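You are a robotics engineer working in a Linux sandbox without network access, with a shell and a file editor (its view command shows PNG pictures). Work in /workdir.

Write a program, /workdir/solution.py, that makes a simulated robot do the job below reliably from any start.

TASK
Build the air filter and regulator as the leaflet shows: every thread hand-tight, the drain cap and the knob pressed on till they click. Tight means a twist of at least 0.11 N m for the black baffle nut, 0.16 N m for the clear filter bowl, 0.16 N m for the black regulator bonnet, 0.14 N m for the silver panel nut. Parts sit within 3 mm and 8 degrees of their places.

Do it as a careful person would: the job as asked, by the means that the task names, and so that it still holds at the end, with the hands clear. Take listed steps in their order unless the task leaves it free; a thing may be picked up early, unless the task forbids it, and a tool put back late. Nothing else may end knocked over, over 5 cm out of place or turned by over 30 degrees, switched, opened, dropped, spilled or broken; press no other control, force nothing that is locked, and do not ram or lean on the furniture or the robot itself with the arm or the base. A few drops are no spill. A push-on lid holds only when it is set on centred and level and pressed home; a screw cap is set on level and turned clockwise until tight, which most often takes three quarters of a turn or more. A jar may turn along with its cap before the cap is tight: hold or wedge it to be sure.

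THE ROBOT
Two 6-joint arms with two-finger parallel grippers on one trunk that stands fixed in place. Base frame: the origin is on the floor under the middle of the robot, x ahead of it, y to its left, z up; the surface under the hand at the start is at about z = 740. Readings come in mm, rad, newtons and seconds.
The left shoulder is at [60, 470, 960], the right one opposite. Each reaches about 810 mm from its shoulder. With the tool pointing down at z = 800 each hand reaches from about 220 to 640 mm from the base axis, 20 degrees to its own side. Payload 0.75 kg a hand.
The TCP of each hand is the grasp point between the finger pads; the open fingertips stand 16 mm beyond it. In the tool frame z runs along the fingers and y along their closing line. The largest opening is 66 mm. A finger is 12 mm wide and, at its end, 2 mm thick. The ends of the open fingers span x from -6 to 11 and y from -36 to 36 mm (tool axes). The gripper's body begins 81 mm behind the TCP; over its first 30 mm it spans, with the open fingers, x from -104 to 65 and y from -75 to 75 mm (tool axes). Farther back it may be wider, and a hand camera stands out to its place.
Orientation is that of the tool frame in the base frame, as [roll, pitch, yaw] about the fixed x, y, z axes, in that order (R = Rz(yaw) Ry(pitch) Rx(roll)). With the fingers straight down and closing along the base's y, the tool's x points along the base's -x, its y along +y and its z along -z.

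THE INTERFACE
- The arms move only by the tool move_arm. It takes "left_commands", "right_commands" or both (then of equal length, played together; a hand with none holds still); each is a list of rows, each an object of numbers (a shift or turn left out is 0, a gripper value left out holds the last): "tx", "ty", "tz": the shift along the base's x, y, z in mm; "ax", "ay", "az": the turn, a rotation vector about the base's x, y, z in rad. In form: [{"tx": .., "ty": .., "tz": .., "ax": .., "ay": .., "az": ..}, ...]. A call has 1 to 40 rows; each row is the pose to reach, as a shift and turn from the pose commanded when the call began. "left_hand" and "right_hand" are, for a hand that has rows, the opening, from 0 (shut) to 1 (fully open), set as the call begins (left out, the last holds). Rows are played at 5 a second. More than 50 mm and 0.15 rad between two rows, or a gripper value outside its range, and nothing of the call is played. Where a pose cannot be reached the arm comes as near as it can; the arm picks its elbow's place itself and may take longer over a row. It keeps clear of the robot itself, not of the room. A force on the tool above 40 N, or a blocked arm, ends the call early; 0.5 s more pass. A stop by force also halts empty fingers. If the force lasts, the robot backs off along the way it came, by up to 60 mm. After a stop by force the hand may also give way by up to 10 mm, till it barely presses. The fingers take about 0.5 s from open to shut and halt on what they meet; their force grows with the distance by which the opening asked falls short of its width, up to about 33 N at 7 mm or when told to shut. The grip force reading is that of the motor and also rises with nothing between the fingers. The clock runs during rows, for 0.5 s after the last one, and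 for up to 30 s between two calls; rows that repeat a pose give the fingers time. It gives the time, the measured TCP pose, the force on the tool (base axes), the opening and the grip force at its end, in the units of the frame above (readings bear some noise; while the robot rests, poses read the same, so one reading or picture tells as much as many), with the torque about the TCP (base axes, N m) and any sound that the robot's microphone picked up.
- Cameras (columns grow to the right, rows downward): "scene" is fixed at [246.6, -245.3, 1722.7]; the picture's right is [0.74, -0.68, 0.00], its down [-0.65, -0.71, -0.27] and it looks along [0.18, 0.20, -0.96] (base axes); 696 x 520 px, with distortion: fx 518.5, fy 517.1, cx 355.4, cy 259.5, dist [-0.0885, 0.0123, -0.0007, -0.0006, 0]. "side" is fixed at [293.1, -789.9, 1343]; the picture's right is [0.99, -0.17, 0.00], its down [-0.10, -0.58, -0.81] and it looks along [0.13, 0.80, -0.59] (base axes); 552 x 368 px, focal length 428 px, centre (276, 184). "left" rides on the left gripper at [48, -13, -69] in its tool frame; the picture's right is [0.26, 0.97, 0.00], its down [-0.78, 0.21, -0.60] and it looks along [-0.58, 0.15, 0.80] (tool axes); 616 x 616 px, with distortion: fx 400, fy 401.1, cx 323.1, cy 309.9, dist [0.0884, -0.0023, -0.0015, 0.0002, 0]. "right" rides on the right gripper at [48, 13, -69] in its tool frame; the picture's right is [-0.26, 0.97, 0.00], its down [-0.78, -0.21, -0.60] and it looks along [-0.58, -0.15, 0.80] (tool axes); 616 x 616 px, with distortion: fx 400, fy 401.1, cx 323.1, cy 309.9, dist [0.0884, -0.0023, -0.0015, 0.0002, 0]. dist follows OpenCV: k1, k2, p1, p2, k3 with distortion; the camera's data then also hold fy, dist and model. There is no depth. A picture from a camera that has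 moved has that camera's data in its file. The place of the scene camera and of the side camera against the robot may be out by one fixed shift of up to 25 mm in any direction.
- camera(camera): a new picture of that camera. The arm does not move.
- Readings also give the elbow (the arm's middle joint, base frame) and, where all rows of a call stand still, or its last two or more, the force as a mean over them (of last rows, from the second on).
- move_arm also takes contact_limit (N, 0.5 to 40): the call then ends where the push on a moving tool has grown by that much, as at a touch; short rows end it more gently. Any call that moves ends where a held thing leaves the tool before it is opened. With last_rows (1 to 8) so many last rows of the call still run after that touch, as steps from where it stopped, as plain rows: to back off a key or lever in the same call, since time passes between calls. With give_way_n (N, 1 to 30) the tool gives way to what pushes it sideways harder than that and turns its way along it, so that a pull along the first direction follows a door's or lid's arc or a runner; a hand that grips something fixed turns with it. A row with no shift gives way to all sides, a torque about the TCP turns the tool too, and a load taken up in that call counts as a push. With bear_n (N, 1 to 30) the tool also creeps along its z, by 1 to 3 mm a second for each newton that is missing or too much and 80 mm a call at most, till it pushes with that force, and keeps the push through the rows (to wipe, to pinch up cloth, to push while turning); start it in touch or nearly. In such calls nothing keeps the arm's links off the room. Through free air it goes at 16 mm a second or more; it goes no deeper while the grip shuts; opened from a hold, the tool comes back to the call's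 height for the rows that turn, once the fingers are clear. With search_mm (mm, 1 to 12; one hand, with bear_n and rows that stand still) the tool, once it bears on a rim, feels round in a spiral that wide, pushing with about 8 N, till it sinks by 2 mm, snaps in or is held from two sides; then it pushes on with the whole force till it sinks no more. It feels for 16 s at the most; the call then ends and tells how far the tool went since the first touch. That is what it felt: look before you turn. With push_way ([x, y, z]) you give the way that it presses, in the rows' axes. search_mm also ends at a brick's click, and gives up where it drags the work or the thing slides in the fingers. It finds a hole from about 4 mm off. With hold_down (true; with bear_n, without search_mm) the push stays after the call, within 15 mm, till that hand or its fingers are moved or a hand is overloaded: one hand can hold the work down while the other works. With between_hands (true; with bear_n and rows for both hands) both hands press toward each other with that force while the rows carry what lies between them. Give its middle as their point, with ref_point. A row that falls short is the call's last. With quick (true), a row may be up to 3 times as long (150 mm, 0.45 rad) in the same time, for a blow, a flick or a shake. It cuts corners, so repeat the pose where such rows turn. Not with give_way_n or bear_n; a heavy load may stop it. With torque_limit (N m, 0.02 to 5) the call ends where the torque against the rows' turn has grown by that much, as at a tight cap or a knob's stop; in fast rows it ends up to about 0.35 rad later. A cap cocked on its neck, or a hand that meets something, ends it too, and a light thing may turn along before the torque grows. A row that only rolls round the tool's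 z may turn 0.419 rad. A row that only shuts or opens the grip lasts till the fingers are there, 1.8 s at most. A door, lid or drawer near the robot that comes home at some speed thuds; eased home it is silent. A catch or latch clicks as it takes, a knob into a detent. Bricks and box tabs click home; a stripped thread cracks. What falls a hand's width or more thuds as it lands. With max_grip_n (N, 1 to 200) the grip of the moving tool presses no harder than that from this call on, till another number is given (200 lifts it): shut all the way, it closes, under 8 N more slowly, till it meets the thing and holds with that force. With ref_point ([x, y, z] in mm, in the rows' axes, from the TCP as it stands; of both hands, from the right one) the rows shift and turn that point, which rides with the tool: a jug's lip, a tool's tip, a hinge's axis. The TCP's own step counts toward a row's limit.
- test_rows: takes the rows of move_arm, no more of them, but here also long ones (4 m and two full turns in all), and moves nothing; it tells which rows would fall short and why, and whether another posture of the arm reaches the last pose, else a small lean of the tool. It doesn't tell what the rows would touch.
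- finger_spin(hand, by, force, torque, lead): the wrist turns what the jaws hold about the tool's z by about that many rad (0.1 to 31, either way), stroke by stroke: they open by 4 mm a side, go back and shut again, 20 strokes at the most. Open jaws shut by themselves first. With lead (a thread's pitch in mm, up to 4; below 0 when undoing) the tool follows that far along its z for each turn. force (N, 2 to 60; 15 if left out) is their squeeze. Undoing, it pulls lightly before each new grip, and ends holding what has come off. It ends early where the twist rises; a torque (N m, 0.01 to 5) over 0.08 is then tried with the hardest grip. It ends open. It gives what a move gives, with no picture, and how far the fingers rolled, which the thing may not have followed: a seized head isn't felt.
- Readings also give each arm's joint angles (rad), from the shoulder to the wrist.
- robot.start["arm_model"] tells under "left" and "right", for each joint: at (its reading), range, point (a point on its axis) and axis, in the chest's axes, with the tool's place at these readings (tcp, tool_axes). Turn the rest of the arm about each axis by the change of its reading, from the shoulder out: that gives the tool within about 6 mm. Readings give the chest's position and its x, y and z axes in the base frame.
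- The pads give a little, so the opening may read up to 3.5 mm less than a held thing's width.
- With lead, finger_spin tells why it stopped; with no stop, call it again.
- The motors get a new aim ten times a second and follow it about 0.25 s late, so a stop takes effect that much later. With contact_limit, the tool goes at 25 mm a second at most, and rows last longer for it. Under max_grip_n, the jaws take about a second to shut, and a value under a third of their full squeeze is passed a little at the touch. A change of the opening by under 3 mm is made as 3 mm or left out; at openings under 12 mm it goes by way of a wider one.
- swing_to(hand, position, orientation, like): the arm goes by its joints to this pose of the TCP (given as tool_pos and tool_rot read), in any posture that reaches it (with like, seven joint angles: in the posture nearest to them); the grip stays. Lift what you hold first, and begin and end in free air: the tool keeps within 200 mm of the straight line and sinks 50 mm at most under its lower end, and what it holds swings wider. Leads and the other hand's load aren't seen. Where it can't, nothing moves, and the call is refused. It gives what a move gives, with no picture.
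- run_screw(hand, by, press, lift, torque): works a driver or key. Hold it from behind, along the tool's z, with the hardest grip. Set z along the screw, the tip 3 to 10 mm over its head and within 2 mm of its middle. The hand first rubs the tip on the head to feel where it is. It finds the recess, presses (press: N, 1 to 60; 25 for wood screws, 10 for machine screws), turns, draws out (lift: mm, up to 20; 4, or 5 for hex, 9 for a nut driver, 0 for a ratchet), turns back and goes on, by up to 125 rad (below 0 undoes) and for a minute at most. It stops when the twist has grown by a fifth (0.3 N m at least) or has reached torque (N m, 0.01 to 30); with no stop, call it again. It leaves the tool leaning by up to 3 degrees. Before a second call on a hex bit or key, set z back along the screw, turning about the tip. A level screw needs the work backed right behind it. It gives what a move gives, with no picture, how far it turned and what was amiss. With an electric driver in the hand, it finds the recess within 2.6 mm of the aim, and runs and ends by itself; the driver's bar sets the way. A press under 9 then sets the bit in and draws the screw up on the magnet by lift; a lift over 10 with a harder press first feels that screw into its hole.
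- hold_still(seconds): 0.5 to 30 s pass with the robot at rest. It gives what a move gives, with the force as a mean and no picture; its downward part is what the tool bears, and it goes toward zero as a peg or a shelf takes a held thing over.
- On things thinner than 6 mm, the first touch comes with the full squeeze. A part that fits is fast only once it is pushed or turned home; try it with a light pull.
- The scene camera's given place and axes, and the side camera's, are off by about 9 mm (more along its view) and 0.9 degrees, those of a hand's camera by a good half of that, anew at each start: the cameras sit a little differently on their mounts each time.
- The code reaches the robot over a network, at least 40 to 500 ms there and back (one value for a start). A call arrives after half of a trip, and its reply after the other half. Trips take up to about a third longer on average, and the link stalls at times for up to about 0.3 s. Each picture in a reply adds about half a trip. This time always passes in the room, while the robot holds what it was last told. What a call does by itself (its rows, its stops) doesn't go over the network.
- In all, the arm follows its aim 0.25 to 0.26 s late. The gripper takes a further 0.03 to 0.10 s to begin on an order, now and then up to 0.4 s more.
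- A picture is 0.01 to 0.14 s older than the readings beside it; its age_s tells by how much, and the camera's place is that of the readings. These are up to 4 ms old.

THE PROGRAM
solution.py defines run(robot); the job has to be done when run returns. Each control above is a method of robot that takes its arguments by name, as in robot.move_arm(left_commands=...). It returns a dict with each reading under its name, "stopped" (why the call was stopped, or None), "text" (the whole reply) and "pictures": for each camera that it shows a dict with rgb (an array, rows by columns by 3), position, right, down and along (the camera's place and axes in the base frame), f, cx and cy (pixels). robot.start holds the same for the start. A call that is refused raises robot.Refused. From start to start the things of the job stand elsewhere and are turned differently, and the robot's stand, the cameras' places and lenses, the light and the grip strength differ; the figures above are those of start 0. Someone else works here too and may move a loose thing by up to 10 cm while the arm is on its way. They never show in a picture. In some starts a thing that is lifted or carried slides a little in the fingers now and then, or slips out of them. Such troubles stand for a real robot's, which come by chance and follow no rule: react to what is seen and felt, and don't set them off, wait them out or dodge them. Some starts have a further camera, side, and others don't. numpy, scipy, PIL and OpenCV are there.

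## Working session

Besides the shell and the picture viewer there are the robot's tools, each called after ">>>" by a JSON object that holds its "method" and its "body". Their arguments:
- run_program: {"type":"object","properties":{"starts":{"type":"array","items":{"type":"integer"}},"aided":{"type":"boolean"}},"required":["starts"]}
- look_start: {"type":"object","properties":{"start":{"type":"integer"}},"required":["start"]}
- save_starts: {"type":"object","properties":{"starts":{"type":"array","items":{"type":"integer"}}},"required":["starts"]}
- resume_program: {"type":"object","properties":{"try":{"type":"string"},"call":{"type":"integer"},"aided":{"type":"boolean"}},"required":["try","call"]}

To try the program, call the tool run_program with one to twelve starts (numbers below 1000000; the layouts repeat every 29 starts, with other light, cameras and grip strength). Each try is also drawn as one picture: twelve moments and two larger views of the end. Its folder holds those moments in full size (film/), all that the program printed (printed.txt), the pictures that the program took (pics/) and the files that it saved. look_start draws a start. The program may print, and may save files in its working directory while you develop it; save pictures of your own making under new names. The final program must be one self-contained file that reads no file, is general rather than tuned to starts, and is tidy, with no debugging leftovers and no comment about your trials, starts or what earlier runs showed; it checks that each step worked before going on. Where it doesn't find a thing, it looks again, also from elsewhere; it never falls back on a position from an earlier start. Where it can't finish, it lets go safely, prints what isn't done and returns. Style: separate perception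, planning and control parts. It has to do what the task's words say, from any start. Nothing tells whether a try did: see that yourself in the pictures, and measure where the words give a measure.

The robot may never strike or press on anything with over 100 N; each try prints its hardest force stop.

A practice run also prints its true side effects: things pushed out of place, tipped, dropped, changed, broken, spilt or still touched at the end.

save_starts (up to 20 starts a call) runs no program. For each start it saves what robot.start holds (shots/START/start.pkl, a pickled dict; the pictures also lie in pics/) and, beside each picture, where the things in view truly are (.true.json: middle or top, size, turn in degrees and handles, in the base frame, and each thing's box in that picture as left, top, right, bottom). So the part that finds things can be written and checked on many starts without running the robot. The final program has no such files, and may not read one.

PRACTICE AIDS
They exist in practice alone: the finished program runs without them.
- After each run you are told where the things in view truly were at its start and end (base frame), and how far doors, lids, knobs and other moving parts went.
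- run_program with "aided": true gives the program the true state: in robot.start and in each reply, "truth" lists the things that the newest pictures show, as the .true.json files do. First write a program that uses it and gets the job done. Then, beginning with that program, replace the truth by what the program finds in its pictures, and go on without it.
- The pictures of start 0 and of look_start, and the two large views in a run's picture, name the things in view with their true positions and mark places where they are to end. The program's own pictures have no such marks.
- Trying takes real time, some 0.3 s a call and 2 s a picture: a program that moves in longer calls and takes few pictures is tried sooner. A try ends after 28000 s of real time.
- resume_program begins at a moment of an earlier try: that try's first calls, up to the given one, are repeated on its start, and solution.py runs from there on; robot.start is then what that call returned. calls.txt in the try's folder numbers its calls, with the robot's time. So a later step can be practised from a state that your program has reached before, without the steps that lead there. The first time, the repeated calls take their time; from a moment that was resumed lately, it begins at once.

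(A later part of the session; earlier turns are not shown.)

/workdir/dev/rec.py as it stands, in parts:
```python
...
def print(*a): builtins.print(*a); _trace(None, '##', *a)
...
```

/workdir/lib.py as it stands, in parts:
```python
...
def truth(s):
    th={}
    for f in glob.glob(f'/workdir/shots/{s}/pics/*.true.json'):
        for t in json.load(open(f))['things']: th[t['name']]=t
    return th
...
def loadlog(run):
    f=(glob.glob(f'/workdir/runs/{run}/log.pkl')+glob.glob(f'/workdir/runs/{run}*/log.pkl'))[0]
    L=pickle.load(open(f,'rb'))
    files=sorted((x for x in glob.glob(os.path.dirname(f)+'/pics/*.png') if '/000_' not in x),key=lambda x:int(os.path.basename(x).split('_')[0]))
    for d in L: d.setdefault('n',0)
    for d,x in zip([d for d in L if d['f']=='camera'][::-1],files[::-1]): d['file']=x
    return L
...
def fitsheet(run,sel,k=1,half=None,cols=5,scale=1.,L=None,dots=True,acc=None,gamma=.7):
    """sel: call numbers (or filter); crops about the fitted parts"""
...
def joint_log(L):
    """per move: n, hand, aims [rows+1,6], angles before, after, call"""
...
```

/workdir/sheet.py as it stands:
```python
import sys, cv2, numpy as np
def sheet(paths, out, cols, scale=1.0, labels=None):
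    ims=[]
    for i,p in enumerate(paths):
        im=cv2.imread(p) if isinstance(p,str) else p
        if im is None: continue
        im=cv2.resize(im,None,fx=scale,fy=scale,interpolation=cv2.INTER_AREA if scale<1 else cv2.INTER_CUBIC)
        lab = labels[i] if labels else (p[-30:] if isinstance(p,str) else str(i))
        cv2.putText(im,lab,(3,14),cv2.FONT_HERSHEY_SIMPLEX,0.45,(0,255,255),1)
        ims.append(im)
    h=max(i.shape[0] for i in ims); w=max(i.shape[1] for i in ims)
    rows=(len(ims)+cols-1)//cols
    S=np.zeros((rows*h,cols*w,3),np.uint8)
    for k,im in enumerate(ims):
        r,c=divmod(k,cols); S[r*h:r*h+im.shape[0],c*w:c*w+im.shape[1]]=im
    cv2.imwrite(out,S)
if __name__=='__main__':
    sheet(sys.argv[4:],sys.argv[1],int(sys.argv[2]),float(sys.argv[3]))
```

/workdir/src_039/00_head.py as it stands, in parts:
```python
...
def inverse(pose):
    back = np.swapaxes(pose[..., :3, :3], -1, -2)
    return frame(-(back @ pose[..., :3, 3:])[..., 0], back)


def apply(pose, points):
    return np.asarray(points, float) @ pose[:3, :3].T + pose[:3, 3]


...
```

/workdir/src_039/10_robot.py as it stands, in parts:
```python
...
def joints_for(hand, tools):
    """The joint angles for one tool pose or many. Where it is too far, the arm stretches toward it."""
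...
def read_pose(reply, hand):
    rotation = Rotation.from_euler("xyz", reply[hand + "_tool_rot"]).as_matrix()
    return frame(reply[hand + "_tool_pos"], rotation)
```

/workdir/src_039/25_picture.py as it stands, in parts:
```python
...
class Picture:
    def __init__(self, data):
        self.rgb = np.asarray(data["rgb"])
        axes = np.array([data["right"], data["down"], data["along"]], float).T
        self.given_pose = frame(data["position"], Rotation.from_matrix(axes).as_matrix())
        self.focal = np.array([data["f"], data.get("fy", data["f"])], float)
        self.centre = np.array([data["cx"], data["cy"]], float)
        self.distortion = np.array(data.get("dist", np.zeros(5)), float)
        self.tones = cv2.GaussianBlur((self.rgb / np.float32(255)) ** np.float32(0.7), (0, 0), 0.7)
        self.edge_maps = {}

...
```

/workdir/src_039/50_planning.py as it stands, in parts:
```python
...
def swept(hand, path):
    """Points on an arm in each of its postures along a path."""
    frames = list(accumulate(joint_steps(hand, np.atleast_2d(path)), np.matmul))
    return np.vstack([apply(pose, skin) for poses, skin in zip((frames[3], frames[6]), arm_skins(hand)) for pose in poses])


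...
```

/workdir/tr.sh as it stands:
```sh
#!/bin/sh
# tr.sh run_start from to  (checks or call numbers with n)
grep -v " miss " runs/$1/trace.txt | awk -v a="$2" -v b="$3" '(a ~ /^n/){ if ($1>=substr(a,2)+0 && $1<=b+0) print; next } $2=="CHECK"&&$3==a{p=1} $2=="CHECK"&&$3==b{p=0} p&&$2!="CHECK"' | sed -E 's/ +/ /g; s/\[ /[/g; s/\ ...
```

View /workdir/start0/pics/000_side.png

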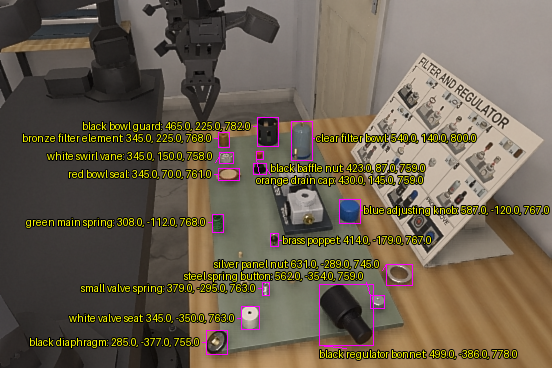

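```bash
cd /workdir && grep -n "GRIPPER_SHAPES\|FOREARM_SHAPE\|TIP_MIDDLE" -A3 src/20_shapes.py | head -60; cat > /tmp/a.py <<'E'
exec(open('lib.py').read())
L=loadlog('039_start2')
for d in L:
    r=d['r']
    if 'right_tool_pos' in r and r['right_tool_pos'][0]<290 and r['right_tool_pos'][2]<830:
        T=read_pose(r,'right'); P=swept('right',joints_for('right',T))
        dx=np.maximum(P[:,0]-180,0); dz=np.maximum(P[:,2]-845,0); D=np.hypot(dx,dz); i=D.argmin()
        print(d['n'],T[:3,3],'%.0f'%D[i],P[i],apply(inverse(T),P[i]), 'BODY' if "robot's body" in r['text'] else '')
E
python3 - < /tmp/a.py; for s in 0 3 4 6 9 13 20 22; do echo "== $s"; grep -h "##\| tight " runs/039_start$s/trace.txt | sed -E 's/ +/ /g' | cut -c1-150; done
```

```text
200:TIP_MIDDLE = 2.3
201-FINGER_BLADE = [(7.2, 0, 17), (7.2, 1.7, 17), (-2.55, 0, 16.8), (-2.55, 1.7, 16.8), (18, 25, -38),
202-                (18, 5, -38), (-30, 8, -58), (-30, 28, -58), (10, 8, -66)]
203-FINGER_KNUCKLE = [(15, 4, -28), (15, 23, -28), (24, 4, -36), (24, 25, -36), (27, 4, -47),
--
207:GRIPPER_SHAPES = {hand: [
208-    prism([(-22, -75), (24, -75), (24, -103), (-22, -103)], -75, 75),
209-    prism([(54, -69), (64, -81), (47, -94), (41, -77)], 3 * SENSE[hand], 24 * SENSE[hand]),
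210-    prism([(-60, -105), (-100, -100), (-112, -128), (-75, -141)], -23, 23),
--
212:FOREARM_SHAPE = prism([(-30, 25), (30, 25), (30, -FOREARM), (-30, -FOREARM)], -30, 30)
213-
214-
215-@lru_cache(maxsize=64)
50 [ 272.7 -154.1  801.8] 0 [ 178.25 -154.9   843.56] [ 64.   3. -81.] 
52 [ 274.2 -155.4  776.1] 3 [ 182.64 -154.33  823.87] [ 64.   3. -81.] 
54 [ 272.5 -157.2  767.7] 1 [ 180.94 -157.    815.47] [ 64.   3. -81.] 
55 [ 272.7 -158.7  766.4] 2 [ 181.56 -156.65  814.92] [ 64.   3. -81.] 
100 [ 271.7 -168.1  826.9] 39 [ 214.32 -148.47  863.84] [-23.14 -54.42 -39.3 ] 
102 [ 281.6 -158.5  801.7] 41 [ 218.07 -133.98  859.55] [-30. -61. -58.] 
104 [ 281.8 -158.7  802. ] 41 [ 218.43 -134.19  860.04] [-30. -61. -58.] 
147 [ 271.4 -155.2  799.4] 0 [ 177.45 -155.41  842.28] [ 64.   3. -81.] 
149 [ 273.5 -154.5  778.7] 0 [ 179.89 -153.56  822.31] [ 64.   3. -81.] 
151 [ 272.2 -157.8  770.8] 0 [ 178.77 -156.79  814.79] [ 64.   3. -81.] 
152 [ 272.1 -157.7  770.6] 0 [ 178.59 -156.96  814.44] [ 64.   3. -81.] 
160 [ 270.8 -160.   810.8] 38 [ 213.76 -113.55  861.53] [-30. -61. -58.] 
162 [ 277.7 -154.9  789.4] 47 [ 177.88 -155.58  892.19] [-100.  -23. -100.] 
164 [ 277.9 -154.9  789.5] 47 [ 178.08 -155.58  892.29] [-100.  -23. -100.] 
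207 [ 269.9 -155.   799.4] 0 [ 175.79 -155.71  841.93] [ 64.   3. -81.] 
209 [ 272.4 -154.2  776.4] 0 [ 179.68 -153.59  821.88] [ 64.   3. -81.] 
211 [ 272.  -155.2  773.5] 0 [ 179.39 -154.49  819.2 ] [ 64.   3. -81.] 
212 [ 271.7 -155.   773.2] 0 [ 179.   -154.45  818.73] [ 64.   3. -81.] 
220 [ 269.3 -158.6  813.5] 36 [ 210.77 -113.49  863.74] [-30. -61. -58.] 
222 [ 276.5 -154.5  789. ] 43 [ 173.37 -157.2   888.43] [-100.  -23. -100.] 
224 [ 276.3 -154.7  789.2] 44 [ 173.52 -157.58  888.98] [-100.  -23. -100.] 
231 [ 272.  -156.9  798.5] 0 [ 178.   -157.59  841.27] [ 64.   3. -81.] 
233 [ 271.9 -157.3  789.5] 0 [ 177.62 -157.8   831.64] [ 64.   3. -81.] BODY
234 [ 272.  -157.1  789.6] 0 [ 177.5  -158.34  831.24] [ 64.   3. -81.] 
276 [ 279.9 -151.7  806.7] 11 [ 187.67 -155.22  853.04] [ 64.   3. -81.] 
297 [ 268.4 -155.2  811.4] 44 [ 218.1  -106.33  866.78] [-30. -61. -58.] 
299 [ 274.8 -150.4  789. ] 38 [ 166.79 -148.46  883.12] [-100.  -23. -100.] 
301 [ 275.9 -149.7  772. ] 21 [ 167.49 -147.54  865.65] [-100.  -23. -100.] 
303 [ 275.8 -150.   768.2] 17 [ 167.53 -147.71  862.01] [-100.  -23. -100.] 
304 [ 274.7 -150.9  768. ] 17 [ 166.51 -147.87  861.89] [-100.  -23. -100.] 
305 [ 274.4 -150.7  768.3] 17 [ 166.2  -148.1   862.19] [-100.  -23. -100.] 
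306 [ 273.9 -150.5  768.5] 17 [ 165.7  -148.01  862.39] [-100.  -23. -100.] 
307 [ 273.7 -149.6  768.5] 17 [ 165.36 -147.24  862.23] [-100.  -23. -100.] 
308 [ 274.1 -149.7  768.5] 17 [ 165.52 -146.87  861.94] [-100.  -23. -100.] 
== 0
499 tight 2 [ 0. 0.2 106.2 -0.6 1. ] TRUE [-5.0, -2.0, 106.0] y-177 t0
590 ## Setback, black regulator bonnet: it does not show between the fingers
714 tight 2 [ 0.1 0.2 48.6 -0. -0.4] TRUE [-4.0, -2.0, 48.0] y177 t0
834 tight 2 [-0.1 0.1 53.8 -0. 0.2] TRUE [-4.0, -2.0, 53.0] y-111 t0
956 tight 2 [-0.1 -0. 97.9 -0.2 0.3] TRUE [-4.0, -2.0, 97.0] y-135 t0
1047 ## !! 1047 move_arm heard: snap
1106 ## !! 1106 move_arm heard: snap
1112 ## All parts are home.
1112 ## calls 1112 real 4408 cpu 187 MB 373
== 3
146 ## Setback, red bowl seal: it did not go home
543 tight 2 [ -0.3 0.5 105.4 -0.1 -0.1] TRUE [1.0, 2.0, 106.0] y166 t0
770 tight 2 [-0.2 -0.2 48.4 0.1 -0.3] TRUE [2.0, 1.0, 48.0] y104 t0
873 tight 2 [-0.1 -0. 54.1 -0. -0.4] TRUE [1.0, 1.0, 53.0] y-124 t0
994 tight 2 [-0.1 -0.1 98.1 0.2 0.3] TRUE [2.0, 1.0, 97.0] y153 t0
1088 ## !! 1088 move_arm heard: snap
1145 ## !! 1145 move_arm heard: snap
1150 ## All parts are home.
1150 ## calls 1150 real 4752 cpu 268 MB 382
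== 4
234 ## Setback, bronze filter element: it is not where it was
309 ## Setback, black diaphragm: it does not show between the fingers
546 tight 2 [ 0.2 0.1 105.9 -0.3 -0.3] TRUE [0.0, 3.0, 106.0] y-68 t0
730 tight 2 [ 0.1 -0. 48.1 -0.1 -0.3] TRUE [0.0, 4.0, 48.0] y-60 t0
834 tight 2 [-0.1 0. 53.8 -0.1 -0.1] TRUE [-0.0, 4.0, 53.0] y-101 t0
958 tight 2 [-0.1 -0. 97.9 -0.3 0.1] TRUE [0.0, 4.0, 97.0] y136 t0
1058 ## !! 1058 move_arm heard: snap
1117 ## !! 1117 move_arm heard: snap
1122 ## All parts are home.
1122 ## calls 1122 real 4457 cpu 199 MB 396
== 6
553 tight 2 [ 0.3 0.2 106.2 -0.2 -0.2] TRUE [-5.0, -4.0, 106.0] y-128 t0
608 ## !! 608 move_arm stopped in row 7 (right hand): the held thing left the tool [reset]
608 ## Setback, steel spring button: stopped in row 7 (right hand): the held thing left the tool; the commanded pose is now the measured one
711 ## Setback, black regulator bonnet: it is not where it was
727 ## Setback, black regulator bonnet: it is not where it was
743 ## Setback, black regulator bonnet: it is not where it was
759 ## Setback, black regulator bonnet: it is not where it was
784 ## Setback, black regulator bonnet: it does not show between the fingers
813 ## !! 813 move_arm heard: thud | stopped in row 7 (right hand): the held thing left the tool [reset]
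813 ## Setback, black regulator bonnet: stopped in row 7 (right hand): the held thing left the tool; the commanded pose is now the measured one
954 tight 2 [-0. -0.1 48.3 -0.1 0. ] TRUE [-5.0, -5.0, 48.0] y-154 t0
1040 ## Setback, clear filter bowl: it is no longer on its thread
1062 ## !! 1062 move_arm stopped in row 7 (left hand): the held thing left the tool [reset]
1062 ## Setback, clear filter bowl: stopped in row 7 (left hand): the held thing left the tool; the commanded pose is now the measured one
1094 ## !! 1094 move_arm stopped in row 3 (left hand): the force on the tool passed its limit at 40 N (the readings are from after the stop) [reset]
1094 ## Setback, clear filter bowl: stopped in row 3 (left hand): the force on the tool passed its limit at 40 N (the readings are from after the stop
1229 tight 2 [ 0.1 0. 53.9 -0.1 0. ] TRUE [-5.0, -3.0, 53.0] y-110 t0
1244 ## Setback, silver panel nut: the fingers did not get hold of it
1262 ## Setback, silver panel nut: the fingers did not get hold of it
1303 ## !! 1303 move_arm stopped in row 5 (right hand): the held thing left the tool [reset]
1303 ## Setback, silver panel nut: stopped in row 5 (right hand): the held thing left the tool; the commanded pose is now the measured one
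1592 tight 2 [-0.1 0.4 97.8 -0.2 -0. ] TRUE [-7.0, -5.0, 97.0] y-71 t0
1688 ## !! 1688 move_arm heard: snap
1747 ## !! 1747 move_arm heard: snap
1752 ## All parts are home.
1752 ## calls 1752 real 6459 cpu 411 MB 412
== 9
84 ## Setback, small valve spring: it is not where it was
174 ## Setback, red bowl seal: it did not go home
197 ## Setback, red bowl seal: it did not go home
220 ## Setback, red bowl seal: it did not go home
241 ## Setback, red bowl seal: it did not go home
653 tight 2 [ 0.5 0.2 105.9 0.4 0.2] TRUE [-0.0, 4.0, 106.0] y-177 t0
763 ## Setback, steel spring button: it is not where it was
864 ## Setback, black regulator bonnet: it does not show between the fingers
883 ## Setback, black regulator bonnet: it is not where it was
894 ## Setback, black regulator bonnet: it is not where it was
905 ## Setback, black regulator bonnet: it is not where it was
916 ## Setback, black regulator bonnet: it is not where it was
927 ## Setback, black regulator bonnet: it is not where it was
938 ## Setback, black regulator bonnet: it is not where it was
949 ## Setback, black regulator bonnet: it is not where it was
949 ## Stopped: gave up on: black regulator bonnet
950 ## Not done: black regulator bonnet, clear filter bowl, silver panel nut, black bowl guard, blue adjusting knob, orange drain cap
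950 ## calls 950 real 3694 cpu 288 MB 372
== 13
492 tight 2 [ 0.3 0.2 105.8 0.3 0.1] TRUE [2.0, 4.0, 106.0] y-66 t0
695 tight 2 [ 0. -0.6 48.6 -0. -0.3] TRUE [3.0, 4.0, 48.0] y-97 t0
795 tight 2 [ 0. -0. 53.9 -0. 0.1] TRUE [3.0, 5.0, 53.0] y-110 t0
848 ## !! 848 move_arm stopped in row 3 (right hand): the held thing left the tool [reset]
848 ## Setback, silver panel nut: stopped in row 3 (right hand): the held thing left the tool; the commanded pose is now the measured one
948 tight 2 [-0.1 -0. 97.8 -0.1 0.1] TRUE [3.0, 4.0, 97.0] y96 t0
1040 ## !! 1040 move_arm heard: snap
1110 ## !! 1110 move_arm heard: snap
1115 ## All parts are home.
1115 ## calls 1115 real 4641 cpu 207 MB 382
== 20
159 ## Setback, brass poppet: an earlier part has shifted
601 tight 2 [ -0.2 0.5 106. 0.1 -0.2] TRUE [-1.0, -3.0, 106.0] y71 t0
688 ## Setback, black regulator bonnet: it does not show between the fingers
811 tight 2 [-0. -0.3 48.5 0. -0.3] TRUE [-2.0, -2.0, 48.0] y175 t0
932 tight 2 [-0.4 0. 53.9 0.1 0.2] TRUE [-1.0, -3.0, 53.0] y-113 t0
1059 tight 2 [-0.1 -0. 98. -0. 0.2] TRUE [-2.0, -3.0, 97.0] y-131 t0
1155 ## !! 1155 move_arm heard: snap
1222 ## !! 1222 move_arm heard: snap
1227 ## All parts are home.
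1227 ## calls 1227 real 5314 cpu 236 MB 386
== 22
511 tight 2 [ -0.1 0.3 106.3 -0.1 -0.3] TRUE [-2.0, -5.0, 106.0] y24 t0
699 tight 2 [-0.1 -0. 48.2 0.1 -0.3] TRUE [-2.0, -5.0, 48.0] y-109 t0
824 tight 2 [ 0.1 0.5 54.2 -0.1 -0.3] TRUE [-1.0, -5.0, 53.0] y-110 t0
841 ## !! 841 move_arm heard: thud | stopped in row 10 (right hand): the held thing left the tool [reset]
841 ## Setback, silver panel nut: stopped in row 10 (right hand): the held thing left the tool; the commanded pose is now the measured one
965 tight 2 [-0. -0. 98. -0.1 0.2] TRUE [-3.0, -5.0, 97.0] y-95 t0
1085 ## !! 1085 move_arm heard: snap
1175 ## !! 1175 move_arm heard: snap
1181 ## All parts are home.
1181 ## calls 1181 real 4682 cpu 230 MB 395
```

```bash
cd /workdir && W=150 sh tr.sh 039_start6 n1229 1600
```

```text
1229 tight 2 [0.1 0. 53.9 -0.1 0. ] TRUE [-5, -3, 53] y-110 t0
1229 CHECK 12
1232 found panel nut 0.42 e8
1232 carry panel nut True 5.9 right h6/w46/r14 t50 s30 c0 [142.9 -110. -14.7 -0. -0. ]
1244 pick right h6/w46/r14 t50 s20 c0 0.0
1244 ## Setback, panel nut: the fingers did not get hold of it
1250 found panel nut 0.39 e8
1250 carry panel nut True 5.9 right h6/w46/r14 t50 s30 c0 [142.9 -110. -14.6 0. -0. ]
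1262 pick right h6/w46/r14 t50 s20 c0 0.0
1262 ## Setback, panel nut: the fingers did not get hold of it
1268 found panel nut 0.40 e9
1268 carry panel nut True 5.9 right h6/w46/r14 t50 s30 c0 [143. -109.9 -14.6 -0. -0. ]
1280 pick right h6/w46/r14 t50 s20 c0 44.1
1282 held 1 [-5.7 0.1 0.1 -0. -2.3 0. ]
1287 held 1 [-6.1 0. 2.2 -0. 1.4 0. ]
1291 held 1 [-6.2 0. 1.9 -0. -1.4 0. ]
1295 at [0. 0.] [3.3 3.1 150. -1.4 -0.8] [-0. -0.1 48.2 -0. -0. ]
1298 down 132.2 [-1.9 -1.8 128.9 0.3 0.1] [-2.7, -2.5, 1.2]
1299 down 122.2 [1.2 0.3 126.4 -0.4 -0.2] [-13.8, -15.2, 3.8]
1302 held 1 [-5.7 0.1 2.5 -0.1 6.9 0.1]
1303 ## !! 1303 move_arm stopped in row 5 (right hand): the held thing left the tool [reset]
1303 ## Setback, panel nut: stopped in row 5 (right hand): the held thing left the tool; the commanded pose is now the measuone
1365 found panel nut 0.00 e-1
1370 examined panel nut True [0. 0.1 102.5 0.2 -0.1] TRUE [-6, -3, 102] y-63 t0
1370 CHECK on12
1370 stroke right h4/w46/r14 t45 s90 c0 14
1382 turn 16 5.3 [12] 41.4
1386 turn 16 5.3 [-7] 44.3
1391 turn 16 5.3 [14] 42.8
1395 turn 16 5.3 [2] 44.1
1400 turn 16 5.3 [-1] 44.3
1404 turn 16 5.3 [0] 44.3
1409 turn 16 4.9 [-1] 44.3
1413 turn 16 4.9 [-2] 44.3
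1418 turn 16 4.4 [-2] 44.3
1422 turn 16 4.4 [0] 44.1
1427 turn 16 4.1 [-1] 44.3
1431 turn 16 4.1 [-3] 44.3
1436 turn 16 3.9 [2] 44.1
1440 turn 16 3.9 [2] 44.1
1445 turn 16 3.6 [7] 44.3
1449 turn 16 3.6 [8] 44.1
1454 turn 16 3.4 [0] 44.1
1458 turn 16 3.4 [-1] 44.3
1463 turn 16 3.1 [1] 44.1
1467 turn 16 3.1 [2] 44.3
1472 turn 16 2.9 [2] 44.1
1476 turn 16 2.9 [1] 44.1
1481 turn 22.6 2.6 [2] 44.1
1485 turn 22.6 2.6 [2] 44.1
1490 turn 22.6 2.4 [1] 44.1
1494 turn 22.6 2.4 [1] 44.1
1499 turn 22.6 2.1 [5] 44.1
1503 turn 22.6 2.1 [3] 44.1
1508 turn 22.6 1.9 [-1] 44.1
1513 turn 22.6 1.7 [5] 44.1
1518 turn 22.6 1.6 [-2] 44.1
1523 turn 22.6 1.5 [1] 44.1
1528 turn 22.6 1.3 [3] 44.1
1533 turn 22.6 1.2 [-1] 44.1
1538 turn 22.6 1 [-3] 44.1
1543 turn 22.6 0.9 [1] 44.1
1548 turn 22.6 0.9 [-2] 44.1
1553 turn 22.6 0.7 [18] 44.1
1558 turn 22.6 0.6 [21] 44.1
1563 turn 22.6 0.7 [26] 44.1
1568 turn 22.6 0.6 [17] 44.1
1573 turn 22.6 0.6 [22] 44.1
1578 turn 22.6 0.6 [21] 44.1
1583 turn 22.6 0.5 [30] 44.1
1588 turn 22.6 0.5 [48] 42.8
1592 tight 2 [-0.1 0.4 97.8 -0.2 -0. ] TRUE [-7, -5, 97] y-71 t0
1592 CHECK 13
1596 found bowl guard 0.57 e5
1596 carry bowl guard True 2.2 left h54/w57/r14 t25 s320 c0 [-23.8 228.6 -2.2 -0.4 -0.1]
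```

```bash
cd /workdir && W=150 sh tr.sh 039_start13 n795 950; echo; W=150 sh tr.sh 039_start22 n824 900
```

```text
795 tight 2 [0. -0. 53.9 -0. 0.1] TRUE [3, 5, 53] y-110 t0
795 CHECK 12
798 found panel nut 0.63 e5
798 carry panel nut True 3.5 right h6/w46/r14 t35 s50 c0 [101.1 -14.7 -2.3 0. -0. ]
809 pick right h6/w46/r14 t35 s80 c0 45.6
811 held 1 [-1.7 -0.1 -2. -0.1 0.1 0.1]
816 held 1 [-1.4 -0.1 -2.5 -0.2 0. 0.1]
819 held 1 [-1.2 -0. -2.9 -0.2 0.1 0.1]
820 at [0. 0.] [-0.8 -0.2 139.8 0.4 0. ] [-0.1 -0.1 47.9 -0.1 -0.2]
823 down 132.2 [0.1 0.1 133.3 0.2 -0. ] [2.8, 1.7, 4.1]
824 down 122.2 [0. -0.4 122.3 -0.1 -0.2] [4.1, 1.8, 4.4]
825 down 112.2 [0. 0.4 113.3 -0.1 -0.4] [3.2, 2, 4.3]
828 down 104.2 [-0.1 -0.1 104.4 0.3 -0.5] [2.6, 1.3, 3.5]
829 down 101.2 [-0. -0.4 102.7 0. -0.2] [1.6, 0.4, 4.9]
833 on True [-0. -0.1 102.7 -0.1 0.1] TRUE [4, 5, 102] y111 t0
833 CHECK on12
833 stroke right h4/w46/r14 t20 s110 c0 20
848 ## !! 848 move_arm stopped in row 3 (right hand): the held thing left the tool [reset]
848 ## Setback, panel nut: stopped in row 3 (right hand): the held thing left the tool; the commanded pose is now the measuone
859 examined panel nut True [0.1 0. 102.5 0.3 0.1] TRUE [4, 5, 102] y111 t0
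859 CHECK on12
859 stroke right h4/w46/r14 t20 s110 c0 20
878 turn 16 5.2 [1, 0, 11] 45.4
884 turn 16 5.2 [6, 4, 8] 45.4
891 turn 16 4.2 [2, 2, 8] 45.1
897 turn 16 4.2 [9, 0, 3] 44.2
904 turn 16 3.4 [8, 1, 5] 43.9
910 turn 16 3.4 [6, 4, 5] 43.9
920 turn 16 2.2 [4, 6, 4, 0, 8, 7] 43.8
929 turn 16 2.2 [8, 6, 2, -2, 4, 9] 44.2
939 turn 22.6 1.3 [8, 7, 2, 2, 16, 58] 44.2
944 turn 22.6 0.7 [36] 44.2
948 tight 2 [-0.1 -0. 97.8 -0.1 0.1] TRUE [3, 4, 97] y96 t0
948 CHECK 13

824 tight 2 [0.1 0.5 54.2 -0.1 -0.3] TRUE [-1, -5, 53] y-110 t0
824 CHECK 12
828 found panel nut 0.50 e7
828 carry panel nut True 1.9 right h6/w46/r14 t10 s40 c0 [-1.9 -198.4 -2.5 0. 0. ]
838 pick right h6/w46/r14 t10 s20 c0 45.6
840 held 1 [-0.2 -0. 0. 0.3 -0. -0.1]
841 ## !! 841 move_arm heard: thud | stopped in row 10 (right hand): the held thing left the tool [reset]
841 ## Setback, panel nut: stopped in row 10 (right hand): the held thing left the tool; the commanded pose is now the measuone
851 found panel nut 0.53 e7
851 carry panel nut True 1.9 right h6/w46/r14 t10 s40 c0 [-1.6 -202.5 -2.5 0. 0. ]
862 pick right h6/w46/r14 t10 s20 c0 45.4
864 held 1 [-0.2 -0. 0. 0.1 0. -0. ]
869 held 1 [0. -0. -0.5 0.1 0.1 -0. ]
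872 held 1 [0.3 0. -1.1 0.1 0.1 -0. ]
873 at [0. 0.] [-0. -1. 140.4 0.2 0.1] [-0.1 0.1 47.8 -0. -0.3]
876 down 132.2 [0.1 -0.7 132.4 0.3 0.1] [2.6, 2, 3.5]
877 down 122.2 [-0.6 -0. 121.1 0.1 -0.1] [3.4, 2.7, 4.5]
878 down 112.2 [-0.9 -0.3 112.4 0.1 -0.1] [2.8, 2.6, 3.1]
881 down 104.2 [-0.4 -0. 103.8 0. -0.1] [2.8, 2.1, 3.6]
882 down 101.2 [-0.2 -0. 102.9 -0.1 -0. ] [1.8, 1.1, 7.7]
886 on True [-0.3 -0.1 102.9 0.2 -0.2] TRUE [-3, -5, 102] y-78 t0
886 CHECK on12
886 stroke right h4/w46/r14 t10 s110 c0 20
```

```bash
cd /workdir && cat > /tmp/a.py <<'E'
exec(open('lib.py').read())
print({s:tuple(int(v) for v in truth(s)['red bowl seal']['centre'][:2]) for s in range(29)})
L=loadlog('039_start6')
for n,h,A,q0,q1,d in joint_log(L):
    if 1284<=n<=1303 or 1371<=n<=1392:
        T=read_pose(d['r'],h)
        print(n,h[0],len(A)-1,T[:3,3].round(1),'q',q1.round(2),'lag',(1000*(q1-A[-1])).round(0),'da',(1000*(A[-1]-A[0])).round(0),d['r'][h+'_ft_force'])
E
python3 - < /tmp/a.py | sed -E 's/ +/ /g; s/\[ /[/g; s/\.([] ])/\1/g'; grep " miss " runs/039_start6/trace.txt | awk '$1>=1284 && $1<1400' | sed -E 's/ +/ /g'
```

```text
{0: (345, 70), 1: (345, 170), 2: (345, 170), 3: (345, 20), 4: (295, 120), 5: (395, 120), 6: (395, 170), 7: (345, 120), 8: (345, 20), 9: (345, 120), 10: (395, 20), 11: (345, 120), 12: (345, 120), 13: (345, 120), 14: (345, 170), 15: (345, 120), 16: (395, 20), 17: (395, 120), 18: (345, 70), 19: (345, 120), 20: (345, 70), 21: (395, 120), 22: (345, 70), 23: (345, 70), 24: (345, 70), 25: (395, 120), 26: (345, 70), 27: (395, 120), 28: (345, 170)}
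1284 l 3 [280.6 383 1019.7] q [0.39 -0.53 2.21 -0.02 1.26 0.03] lag [-0 17 2 2 -1 -0] da [1 -4 2 -0 -1 1] [8.1, -3.5, 2.0]
1285 l 18 [477.9 105.4 945.6] q [0.56 0.35 1.77 1.21 0.49 -1.53] lag [-5 3 -7 -17 11 10] da [171 892 -434 1246 -782 -1570] [1.7, 0.4, 3.0]
1288 r 5 [539.2 -18.4 910.8] q [0.83 0.69 1.25 -0.59 0.47 0.73] lag [-7 79 -44 39 24 -44] da [10 -44 98 -170 -118 177] [11.8, 11.8, -3.7]
1289 r 5 [539.2 -13.6 920.5] q [0.84 0.69 1.21 -0.54 0.5 0.68] lag [-5 50 -31 33 19 -41] da [2 29 -50 52 38 -50] [-5.5, -7.5, -0.9]
1292 r 4 [540.4 -12.5 924.1] q [0.83 0.7 1.16 -0.44 0.56 0.59] lag [2 38 -36 22 22 -24] da [-14 22 -45 110 50 -112] [-10.6, -10.8, 0.0]
1293 r 5 [538.7 -15.3 915 ] q [0.83 0.7 1.19 -0.47 0.54 0.62] lag [-5 37 -53 38 36 -40] da [8 3 44 -46 -32 45] [0.8, 1.2, 3.2]
1294 r 4 [538.6 -12.8 919.6] q [0.83 0.7 1.17 -0.46 0.55 0.59] lag [-4 33 -27 14 16 -21] da [0 3 -41 43 29 -42] [-10.1, -10.9, -0.8]
1295 r 4 [542.4 -10.2 922 ] q [0.83 0.71 1.16 -0.48 0.53 0.62] lag [-4 36 -34 25 26 -34] da [0 3 -0 -40 -27 39] [-5.9, -7.3, 3.3]
1296 r 10 [537.9 -14.4 901.8] q [0.83 0.72 1.2 -0.46 0.51 0.6 ] lag [0 36 -50 22 24 -27] da [-9 12 49 26 -19 -26] [-2.7, -2.5, 1.2]
1299 r 6 [540.9 -12.5 899.1] q [0.83 0.73 1.19 -0.49 0.49 0.62] lag [-4 36 -32 38 36 -42] da [5 12 -24 -43 -27 39] [-13.8, -15.2, 3.8]
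1300 r 6 [540.5 -12.5 904.9] q [0.83 0.73 1.17 -0.44 0.53 0.58] lag [-6 88 -41 29 29 -34] da [-0 -57 -12 51 41 -55] [1.7, 1.1, -7.9]
1371 l 17 [288.8 378.9 1024.5] q [0.39 -0.5 2.18 -0.02 1.26 0.03] lag [-0 17 -35 -6 18 -12] da [-409 -904 613 34 757 -24] [8.6, -4.9, 1.5]
1372 r 3 [464.8 -79.5 942.6] q [0.78 0.38 1.57 -0.05 0.56 0.06] lag [2 36 5 6 -1 -5] da [-3 -32 42 -18 -0 22] [8.3, 7.8, -0.1]
1373 r 20 [537.5 -14.9 885 ] q [0.58 1.01 0.7 0.73 1.13 -1.24] lag [-2 -6 24 -7 -9 -5] da [-196 666 -892 796 580 -1299] [3.7, 2.1, 2.7]
1375 r 5 [540 -11.2 875.2] q [0.58 1.03 0.68 0.75 1.12 -1.26] lag [-2 4 22 -4 1 1] da [0 19 -13 17 -27 -30] [-16.4, -11.4, 1.6]
1376 r 4 [539.6 -10.6 875.2] q [0.58 1.04 0.67 0.75 1.13 -1.26] lag [-2 9 8 -5 0 1] da [0 3 -3 0 13 0] [-17.7, -11.0, 0.5]
1377 r 3 [539.6 -10.6 875.1] q [0.58 1.04 0.67 0.75 1.13 -1.26] lag [-2 8 11 -6 -0 1] da [0 2 -3 1 0 0] [-18.5, -12.6, 0.8]
1378 r 3 [539.6 -10.6 875.1] q [0.58 1.04 0.67 0.75 1.13 -1.26] lag [-3 6 14 -6 -0 1] da [0 2 -3 1 0 0] [-18.6, -12.3, 0.0]
1379 r 4 [532.9 -16.5 861.7] q [0.64 0.84 1.09 0.66 0.7 -0.99] lag [-4 50 8 8 -1 -13] da [67 -249 431 -102 -424 287] [13.9, 10.1, -4.1]
1380 r 7 [540.6 -10.5 875 ] q [0.58 1.04 0.67 0.75 1.12 -1.27] lag [3 3 22 -3 -8 -2] da [-73 250 -434 103 423 -287] [-18.4, -10.3, 1.0]
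1381 r 7 [541.2 -17.7 869.4] q [0.57 1.03 0.7 0.74 1.12 -1.25] lag [-6 29 6 -2 3 -2] da [2 -34 41 -14 -12 13] [16.5, 5.1, 3.2]
1382 r 5 [534.3 -18.2 866.1] q [0.64 0.84 1.08 0.66 0.73 -0.98] lag [-10 50 -8 1 25 -7] da [71 -217 393 -89 -412 274] [9.0, 1.5, 0.8]
1383 r 3 [532.7 -21.4 860.9] q [0.64 0.84 1.09 0.64 0.73 -0.97] lag [1 34 -6 -4 1 -1] da [-11 15 11 -10 21 8] [4.7, 4.0, -0.8]
1384 r 7 [540.1 -9.6 875.6] q [0.58 1.05 0.66 0.75 1.13 -1.26] lag [4 6 14 -6 -3 6] da [-62 238 -448 113 405 -295] [-18.6, -11.2, -0.3]
1385 r 7 [540 -12.8 870.4] q [0.58 1.04 0.7 0.75 1.11 -1.25] lag [-0 27 14 6 -14 -12] da [3 -31 32 -17 -7 21] [18.3, 12.8, 0.6]
1386 r 5 [535.5 -13.1 868.5] q [0.64 0.84 1.07 0.67 0.71 -0.99] lag [-3 51 -11 11 3 -13] da [70 -221 405 -85 -420 266] [20.0, 16.2, -2.5]
1387 r 3 [531.9 -17.3 861.2] q [0.64 0.83 1.1 0.66 0.7 -0.98] lag [1 30 8 4 -2 -8] da [-4 17 7 -0 -1 1] [9.4, 5.9, -2.1]
1388 r 7 [541.3 -9.9 874.9] q [0.58 1.05 0.66 0.75 1.12 -1.27] lag [3 6 17 -4 -8 -1] da [-68 236 -446 103 427 -290] [-18.8, -10.8, 0.6]
1390 r 7 [541.2 -14.6 869 ] q [0.57 1.04 0.68 0.74 1.12 -1.26] lag [-3 33 3 2 0 -6] da [2 -30 34 -15 -11 15] [13.5, 6.9, 3.1]
1391 r 5 [534.9 -15.8 867.5] q [0.64 0.84 1.08 0.66 0.71 -0.98] lag [-5 48 -8 1 12 -3] da [70 -222 404 -85 -415 271] [12.1, 7.3, -0.4]
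1392 r 3 [533.2 -18.7 862.5] q [0.64 0.84 1.09 0.64 0.71 -0.97] lag [2 34 -5 -5 1 -0] da [-6 14 9 -10 9 12] [8.0, 5.4, 0.2]
1288 miss right [-0.5 -4.5 -8.1 -0.4 0.2 0.3]
1289 miss right [-0.1 0.1 1.8 -0.4 0.4 0.4]
1292 miss right [ 1.2 0.4 11.1 0.5 -0.3 0. ]
1293 miss right [-0.7 -2.3 1.9 0. -0.2 -0.1]
1294 miss right [-0.7 0.1 6.5 0.1 -0.3 0.3]
1295 miss right [ 2.8 2.8 8.9 0.8 -1.4 0.3]
1375 miss right [-0.8 -2.5 -1.8 -0.4 0.3 -0.5]
1376 miss right [-1.2 -1.8 -1.8 -0.4 0.4 -0. ]
1377 miss right [-1.2 -1.8 -1.9 -0.4 0.4 -0. ]
1378 miss right [-1.2 -1.8 -1.9 -0.4 0.4 -0. ]
```

```bash
cd /workdir; W=150 sh tr.sh 039_start4 n222 345; echo; W=150 sh tr.sh 039_start20 n130 215; echo;  W=150 sh tr.sh 039_start9 n20 100; W=150 sh tr.sh 039_start9 n695 790
```

```text
223 down 66.4 [-0.2 0.2 66.5 0.1 0.1] [1.4, 2.4, 4.2]
224 down 63.4 [-0.1 0.7 64.5 0. -0. ] [1.9, 1.9, 3.1]
228 on True [0.3 0.9 62.2 -0.2 0.3] TRUE [0, 5, 61] y-70 t0
228 CHECK on4
228 CHECK 5
231 found element 0.86 e3
231 carry element True 1.8 left h17/w26/r14 t15 s310 c0 [-145.5 242. -2.3 -0.1 -0.1]
234 ## Setback, element: it is not where it was
244 found element 0.82 e4
244 carry element True 1.7 left h17/w26/r14 t15 s310 c0 [-100.7 168.7 -2.3 -0.1 -0. ]
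249 examined swirl vane True [-0.5 -0.9 62.1 -0.3 -0.2] TRUE [-1, 3, 62] y-89 t0
261 pick left h17/w26/r14 t15 s310 c0 25.2
263 held 1 [-0. 0.1 -0.3 -0.2 -0.2 0.1]
267 held 1 [-0.1 0.1 -0.1 -0.2 -0.2 0.1]
270 held 1 [-0.1 0.1 -0.1 -0.2 -0.2 0. ]
272 at [0. 0.] [-1. -0.5 118.7 0.4 0.2] None
275 down 111.2 [0.6 -0.9 111.4 -0.1 -0.1] [1.8, -2.8, 3.8]
276 down 101.2 [0.6 -0.8 101.3 0. -0.2] [1.6, -1.5, 4.1]
277 down 91.2 [0.6 -1.1 91. -0. 0.1] [1.3, -1.7, 3.5]
278 down 81.2 [0.5 -0.8 81.8 -0.1 0.1] [0.5, -2.3, 3.7]
281 down 78.4 [0.6 -0.6 78.9 0.2 -0.1] [1.6, -2.5, 4.5]
282 down 75.4 [0.9 -0.3 78.7 0. -0.2] [8.7, -10.4, -2.5]
286 on True [0.6 -0.2 73.9 -0. 0. ] TRUE [1, 4, 74] y-94 t0
286 CHECK on5
286 CHECK 6
290 found diaphragm 0.63 e4
290 carry diaphragm True 2.9 left h8/w14/r14 t45 s290 c0 [113.4 140.6 -4.7 24.4 0. ]
294 examined valve seat True [0.2 0.9 62.2 0.2 0. ] TRUE [1, 5, 61] y-70 t0
307 pick left h8/w14/r14 t45 s340 c0 11.6
309 ## Setback, diaphragm: it does not show between the fingers
320 found diaphragm 0.93 e3
320 carry diaphragm True 2.7 left h8/w14/r14 t30 s300 c0 [-160.3 353.6 -1.9 0. -0. ]
324 examined valve seat True [0.9 1. 62.2 0.3 -0.1] TRUE [1, 4, 61] y-65 t0
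334 pick left h8/w14/r14 t30 s250 c0 11.9
336 held 1 [0.2 -0.1 -1.2 0. -0.1 -0.1]
340 held 1 [-0.2 0. -0. -0.3 0.3 0.2]
343 held 1 [-0.2 0. 0. -0.3 0.2 0.5]
344 at [0. 0.] [-0.5 0.8 95.4 0.2 -0.3] [-0.5 0.4 62.9 0.8 -0.2]

132 found brass poppet 0.32 e3
132 carry brass poppet False 1.9 right h13/w15/r14 t90 s0 c0 [-138.5 -99. 5.3 43.5 -37.2]
143 pick right h13/w15/r14 t90 s0 c0 14.8
145 held 1 [-0.7 -0.2 1.1 0. 2.3 0.1]
154 found brass poppet 0.38 e3
154 carry brass poppet True 3.7 right h13/w15/r14 t50 s330 c0 [-13.3 -103.2 5.2 40. -41. ]
159 examined valve spring True [-2.9 1.3 49.1 -2.1 0.5] TRUE [-7, 1, 50] y90 t0
159 ## Setback, brass poppet: an earlier part has shifted
165 examined valve spring True [-0.4 0.1 50. 0.7 -0.5] TRUE [-2, -1, 50] y90 t0
165 CHECK on0
168 found brass poppet 0.35 e4
168 carry brass poppet True 3.7 right h13/w15/r14 t50 s330 c0 [-2.4 -105.6 5.2 42. -39. ]
177 pick right h13/w15/r14 t50 s0 c0 14.8
179 held 1 [-0.3 -0.3 0.8 -0. -0.3 0. ]
183 held 1 [-0.3 -0.2 0.5 -0.1 -0.4 0.1]
186 held 1 [-0. -0.2 0.2 -0. -0.6 0.1]
188 at [0. 0.] [-0.3 -0.6 73.4 0.1 0.2] [-0.4 -0.2 50.2 0.8 0.4]
191 down 67.4 [1. -1.4 67. 0.3 -0.3] [-1.2, 0.6, 2.8]
192 down 64.4 [-0.5 -1.6 63.5 0.4 0.1] [-6.2, -10, 1.7]
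196 on True [-0.8 -1. 63. -0.2 0.1] TRUE [-3, -3, 63] y101 t0
196 CHECK on2
196 CHECK 3
199 found swirl vane 0.75 e1
199 carry swirl vane True 2.9 left h6/w33/r14 t25 s310 c0 [-151.2 157.4 -2.5 0. -0.1]
211 pick left h6/w33/r14 t25 s350 c0 31.9
213 held 1 [0.1 0.1 -0. 0. -0.3 -0. ]

49 found bonnet 0.27 e4
57 found main spring 0.57 e4
57 carry main spring False 5.4 right h20/w22/r14 t-35 s340 c0 [80.5 76.8 -2.1 0.1 -0. ]
70 pick right h20/w22/r14 t-35 s250 c0 21.6
72 held 1 [0.1 -0.1 -0.1 0.1 -0.2 0.1]
78 CHECK 0
81 found valve spring 0.44 e3
81 carry valve spring True 2 right h18/w12/r14 t15 s40 c0 [-184.6 -30.7 -2.2 0.1 -0.1]
84 ## Setback, valve spring: it is not where it was
93 found valve spring 0.36 e3
93 carry valve spring True 2 right h18/w12/r14 t15 s40 c0 [-138.9 -72.4 -2.2 -0. 0. ]
697 found spring button 0.41 e5
697 carry spring button False 5 right h11/w22/r14 t150 s0 c0 [146. -261.9 1.2 0.1 -0. ]
706 pick right h11/w22/r14 t150 s100 c0 21.2
708 held 1 [-0. 0. 0.5 1.2 1.8 0.7]
759 found spring button 0.11 e5
759 carry spring button True 3.4 right h11/w22/r14 t50 s340 c0 [-107.1 -229.9 8.8 -4.4 56.9]
763 ## Setback, spring button: it is not where it was
```

```bash
cd /workdir && cat > /tmp/a.py <<'E'
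exec(open('lib.py').read())
L=loadlog('039_start20')
last=None
for d in L:
    for t in d['r'].get('truth',[]):
        if 'body' in t['name'] or 'unit' in t['name']:
            k=(t['centre'],t['yaw'])
            if k!=last: print(d['n'],t['name'],k); last=k
    if 145<=d['n']<=153 and d['f']=='move_arm': print(d['n'],d['r']['right_tool_pos'],d['r']['right_ft_force'],d['r']['right_grip_width'],[ (t['centre'],t['tilt']) for t in d['r'].get('truth',[]) if 'poppet' in t['name']])
acc=([],[])
fitsheet('039_start20',range(146,156),L=L,acc=acc)
fitsheet('039_start4',[299,303,309],acc=acc)
fitsheet('039_start9',[708,711,712,718,719,720,759,763],acc=acc,cols=5,scale=.5)
E
python3 - < /tmp/a.py;  W=150 sh tr.sh 039_start9 n763 860
```

```text
146 [486.3, -229.0, 801.2] [2.7, 2.3, 5.0] 14.8 [([484.0, -224.0, 785.0], 85)]
148 [486.5, -230.1, 782.2] [4.1, 0.6, 2.3] 14.8 [([485.0, -225.0, 766.0], 85)]
149 [488.3, -230.2, 777.5] [-1.0, -1.6, 3.4] 14.8 [([486.0, -226.0, 762.0], 84)]
150 [488.3, -230.5, 777.7] [-5.1, -4.2, -0.9] 29.0 [([487.0, -226.0, 760.0], 90)]
151 [489.2, -230.3, 807.5] [-1.7, -0.2, -5.8] 29.0 [([487.0, -226.0, 760.0], 90)]
152 [489.7, -230.1, 808.1] [-0.2, 0.2, -1.5] 65.8 [([487.0, -226.0, 760.0], 90)]
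153 [472.2, -237.9, 850.9] [1.8, 1.0, 4.3] 65.8 [([487.0, -226.0, 760.0], 90)]
763 ## Setback, spring button: it is not where it was
808 found spring button 0.12 e4
808 carry spring button True 3 right h11/w22/r14 t40 s30 c0 [-107.1 -228.8 8.5 -6.9 56.7]
813 examined main spring True [-0.2 -1. 88.4 0.8 -0.2] TRUE [-0, 2, 89] y108 t0
826 pick right h11/w22/r14 t40 s0 c0 20.9
828 held 1 [0. -0. 0.1 -2.7 0. 2.3]
832 held 1 [0.1 -0. -0.1 -2.9 -0.4 2.5]
835 held 1 [0.2 -0. -0.1 -3.1 -0.2 2.7]
839 at [0. 0.] [-0.5 -0.9 121. 0. 0.2] [-0.2 -1.2 88.7 0.6 -0.1]
842 down 118.5 [-0.7 -2.5 117.8 0.3 0.4] [1, 2.2, 4.1]
843 down 115.5 [-0.8 -1.8 114.5 0.3 0.3] [1.8, 0.1, 3.2]
847 on True [-0.5 -1.6 114.3 0.1 -0.1] TRUE [-0, 2, 114] y-38 t0
847 CHECK on9
847 CHECK 10
851 found bonnet 0.30 e4
851 carry bonnet True 3 right h40/w51/r14 t40 s20 c0 [22.3 -207.1 24.2 -22.6 -52.6]
```

View /workdir/v/a.png

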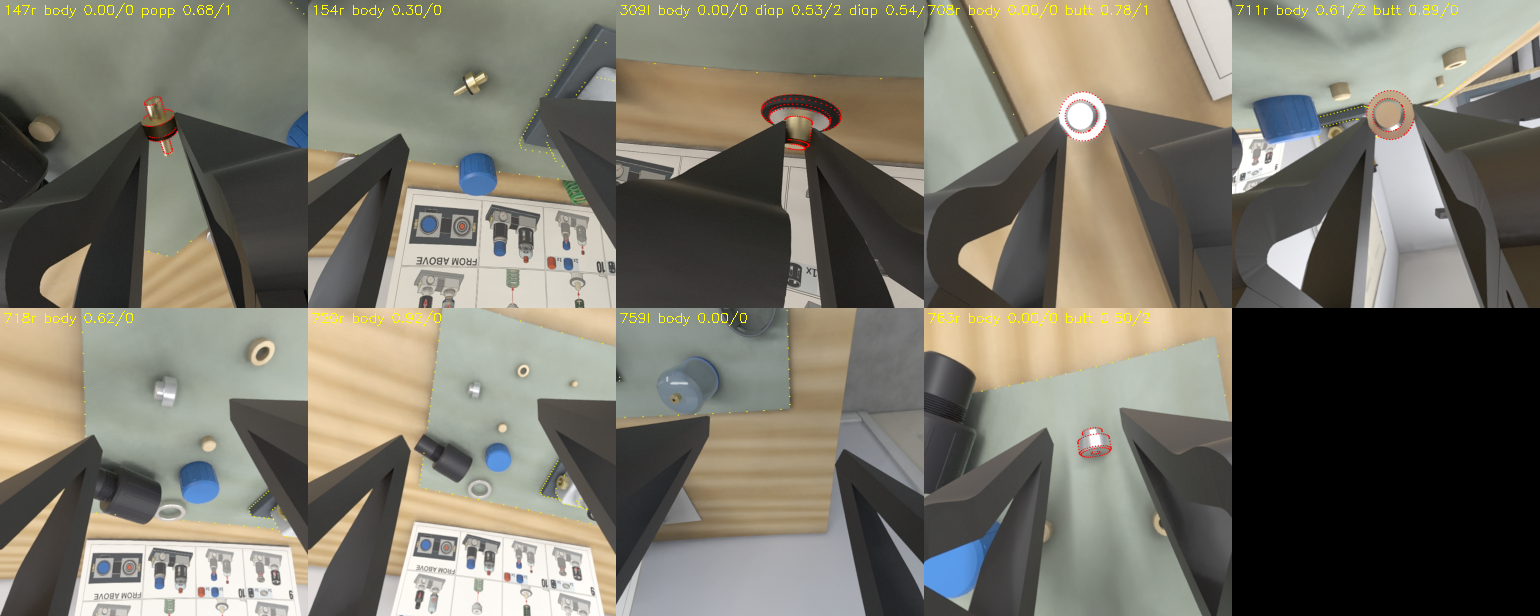

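```bash
cd /workdir && cat dev/sup.py; cat > /tmp/a.py <<'E'
exec(open('lib.py').read())
L=loadlog('039_start20')
last=None
for d in L[:200]:
    for t in d['r'].get('truth',[]):
        if 'valve spring' in t['name'] and d['n']>80:
            k=(t['centre'])
            if k!=last: print(d['n'],t['name'],k); last=k
    if 125<=d['n']<=168 and d['f']=='camera': print(d['n'],[(f['hand'][0],f['name'][:4],round(f['support'] or 0,2),round(f['surprise'] or 0),len(f['px']),np.round(np.linalg.norm(f['pose'][:3,3]-f['before'][:3,3]),1)) for f in d['fits'] if f['support']])
for run,n in (('039_start4',234),('039_start9',84)):
    d=[d for d in loadlog(run) if d['n']==n][0]; print(run,[(f['name'],f['support'],f['surprise']) for f in d['fits']])
E
python3 - < /tmp/a.py | sed 's/np.float64//g; s/np.float32//g'
```

```text
exec(open('lib.py').read())
def all_fits(pat):
    R={}
    for run in sorted(glob.glob('runs/'+pat)):
        L=loadlog(os.path.basename(run)); last={}
        for d in L:
            if d['f']!='camera': continue
            last[d['k']['camera']]=d
            for f in d['fits']:
                if f['support']: f['d']=last[f['hand']]; f['run']=run[5:]; R.setdefault(f['name'],[]).append(f)
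            d['r'].pop('truth',None)
    return R
81 small valve spring [490.0, -113.0, 815.0]
114 small valve spring [485.0, -110.0, 816.0]
115 small valve spring [484.0, -110.0, 815.0]
129 [('r', 'body', 0.56, 2, 207, (0.9)), ('r', 'red ', 0.79, 1, 63, (1.6))]
132 [('r', 'body', 0.48, 6, 271, (2.2))]
135 [('r', 'mat', 0.89, 1, 16, (0.8)), ('r', 'bras', 0.56, 0, 105, (1.2))]
137 [('r', 'bras', 0.56, 1, 126, (0.8))]
139 [('r', 'bras', 0.52, 1, 147, (0.6))]
145 [('r', 'bras', 0.64, 1, 108, (2.4))]
147 [('r', 'bras', 0.68, 1, 109, (3.1))]
154 [('r', 'body', 0.3, 0, 51, (0.3))]
158 []
159 [('l', 'body', 0.43, 9, 284, (2.7)), ('r', 'body', 0.43, 10, 260, (3.0)), ('l', 'mat', 0.99, 0, 18, (0.1)), ('l', 'smal', 0.74, 10, 28, (4.1)), ('r', 'smal', 0.76, 10, 29, (4.0))]
164 []
165 [('l', 'body', 0.82, 14, 295, (4.0)), ('r', 'body', 0.86, 3, 261, (1.5)), ('l', 'mat', 0.96, 1, 18, (0.3)), ('l', 'smal', 0.77, 0, 28, (0.9)), ('r', 'smal', 0.83, 0, 29, (1.0))]
168 [('r', 'body', 0.95, 1, 36, (0.6))]
192 small valve spring [484.0, -111.0, 815.0]
039_start4 [('body', 0.8064771559514573, 0.08901172221677987), ('mat', 0.8620670990056288, 0.8558756699369556), ('bronze filter element', 0.0, 0.0)]
039_start9 [('body', 0.7082676605735241, 1.0515551430041943), ('mat', None, None), ('small valve spring', 0.03778071712594495, 2.0928439170066078)]
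```

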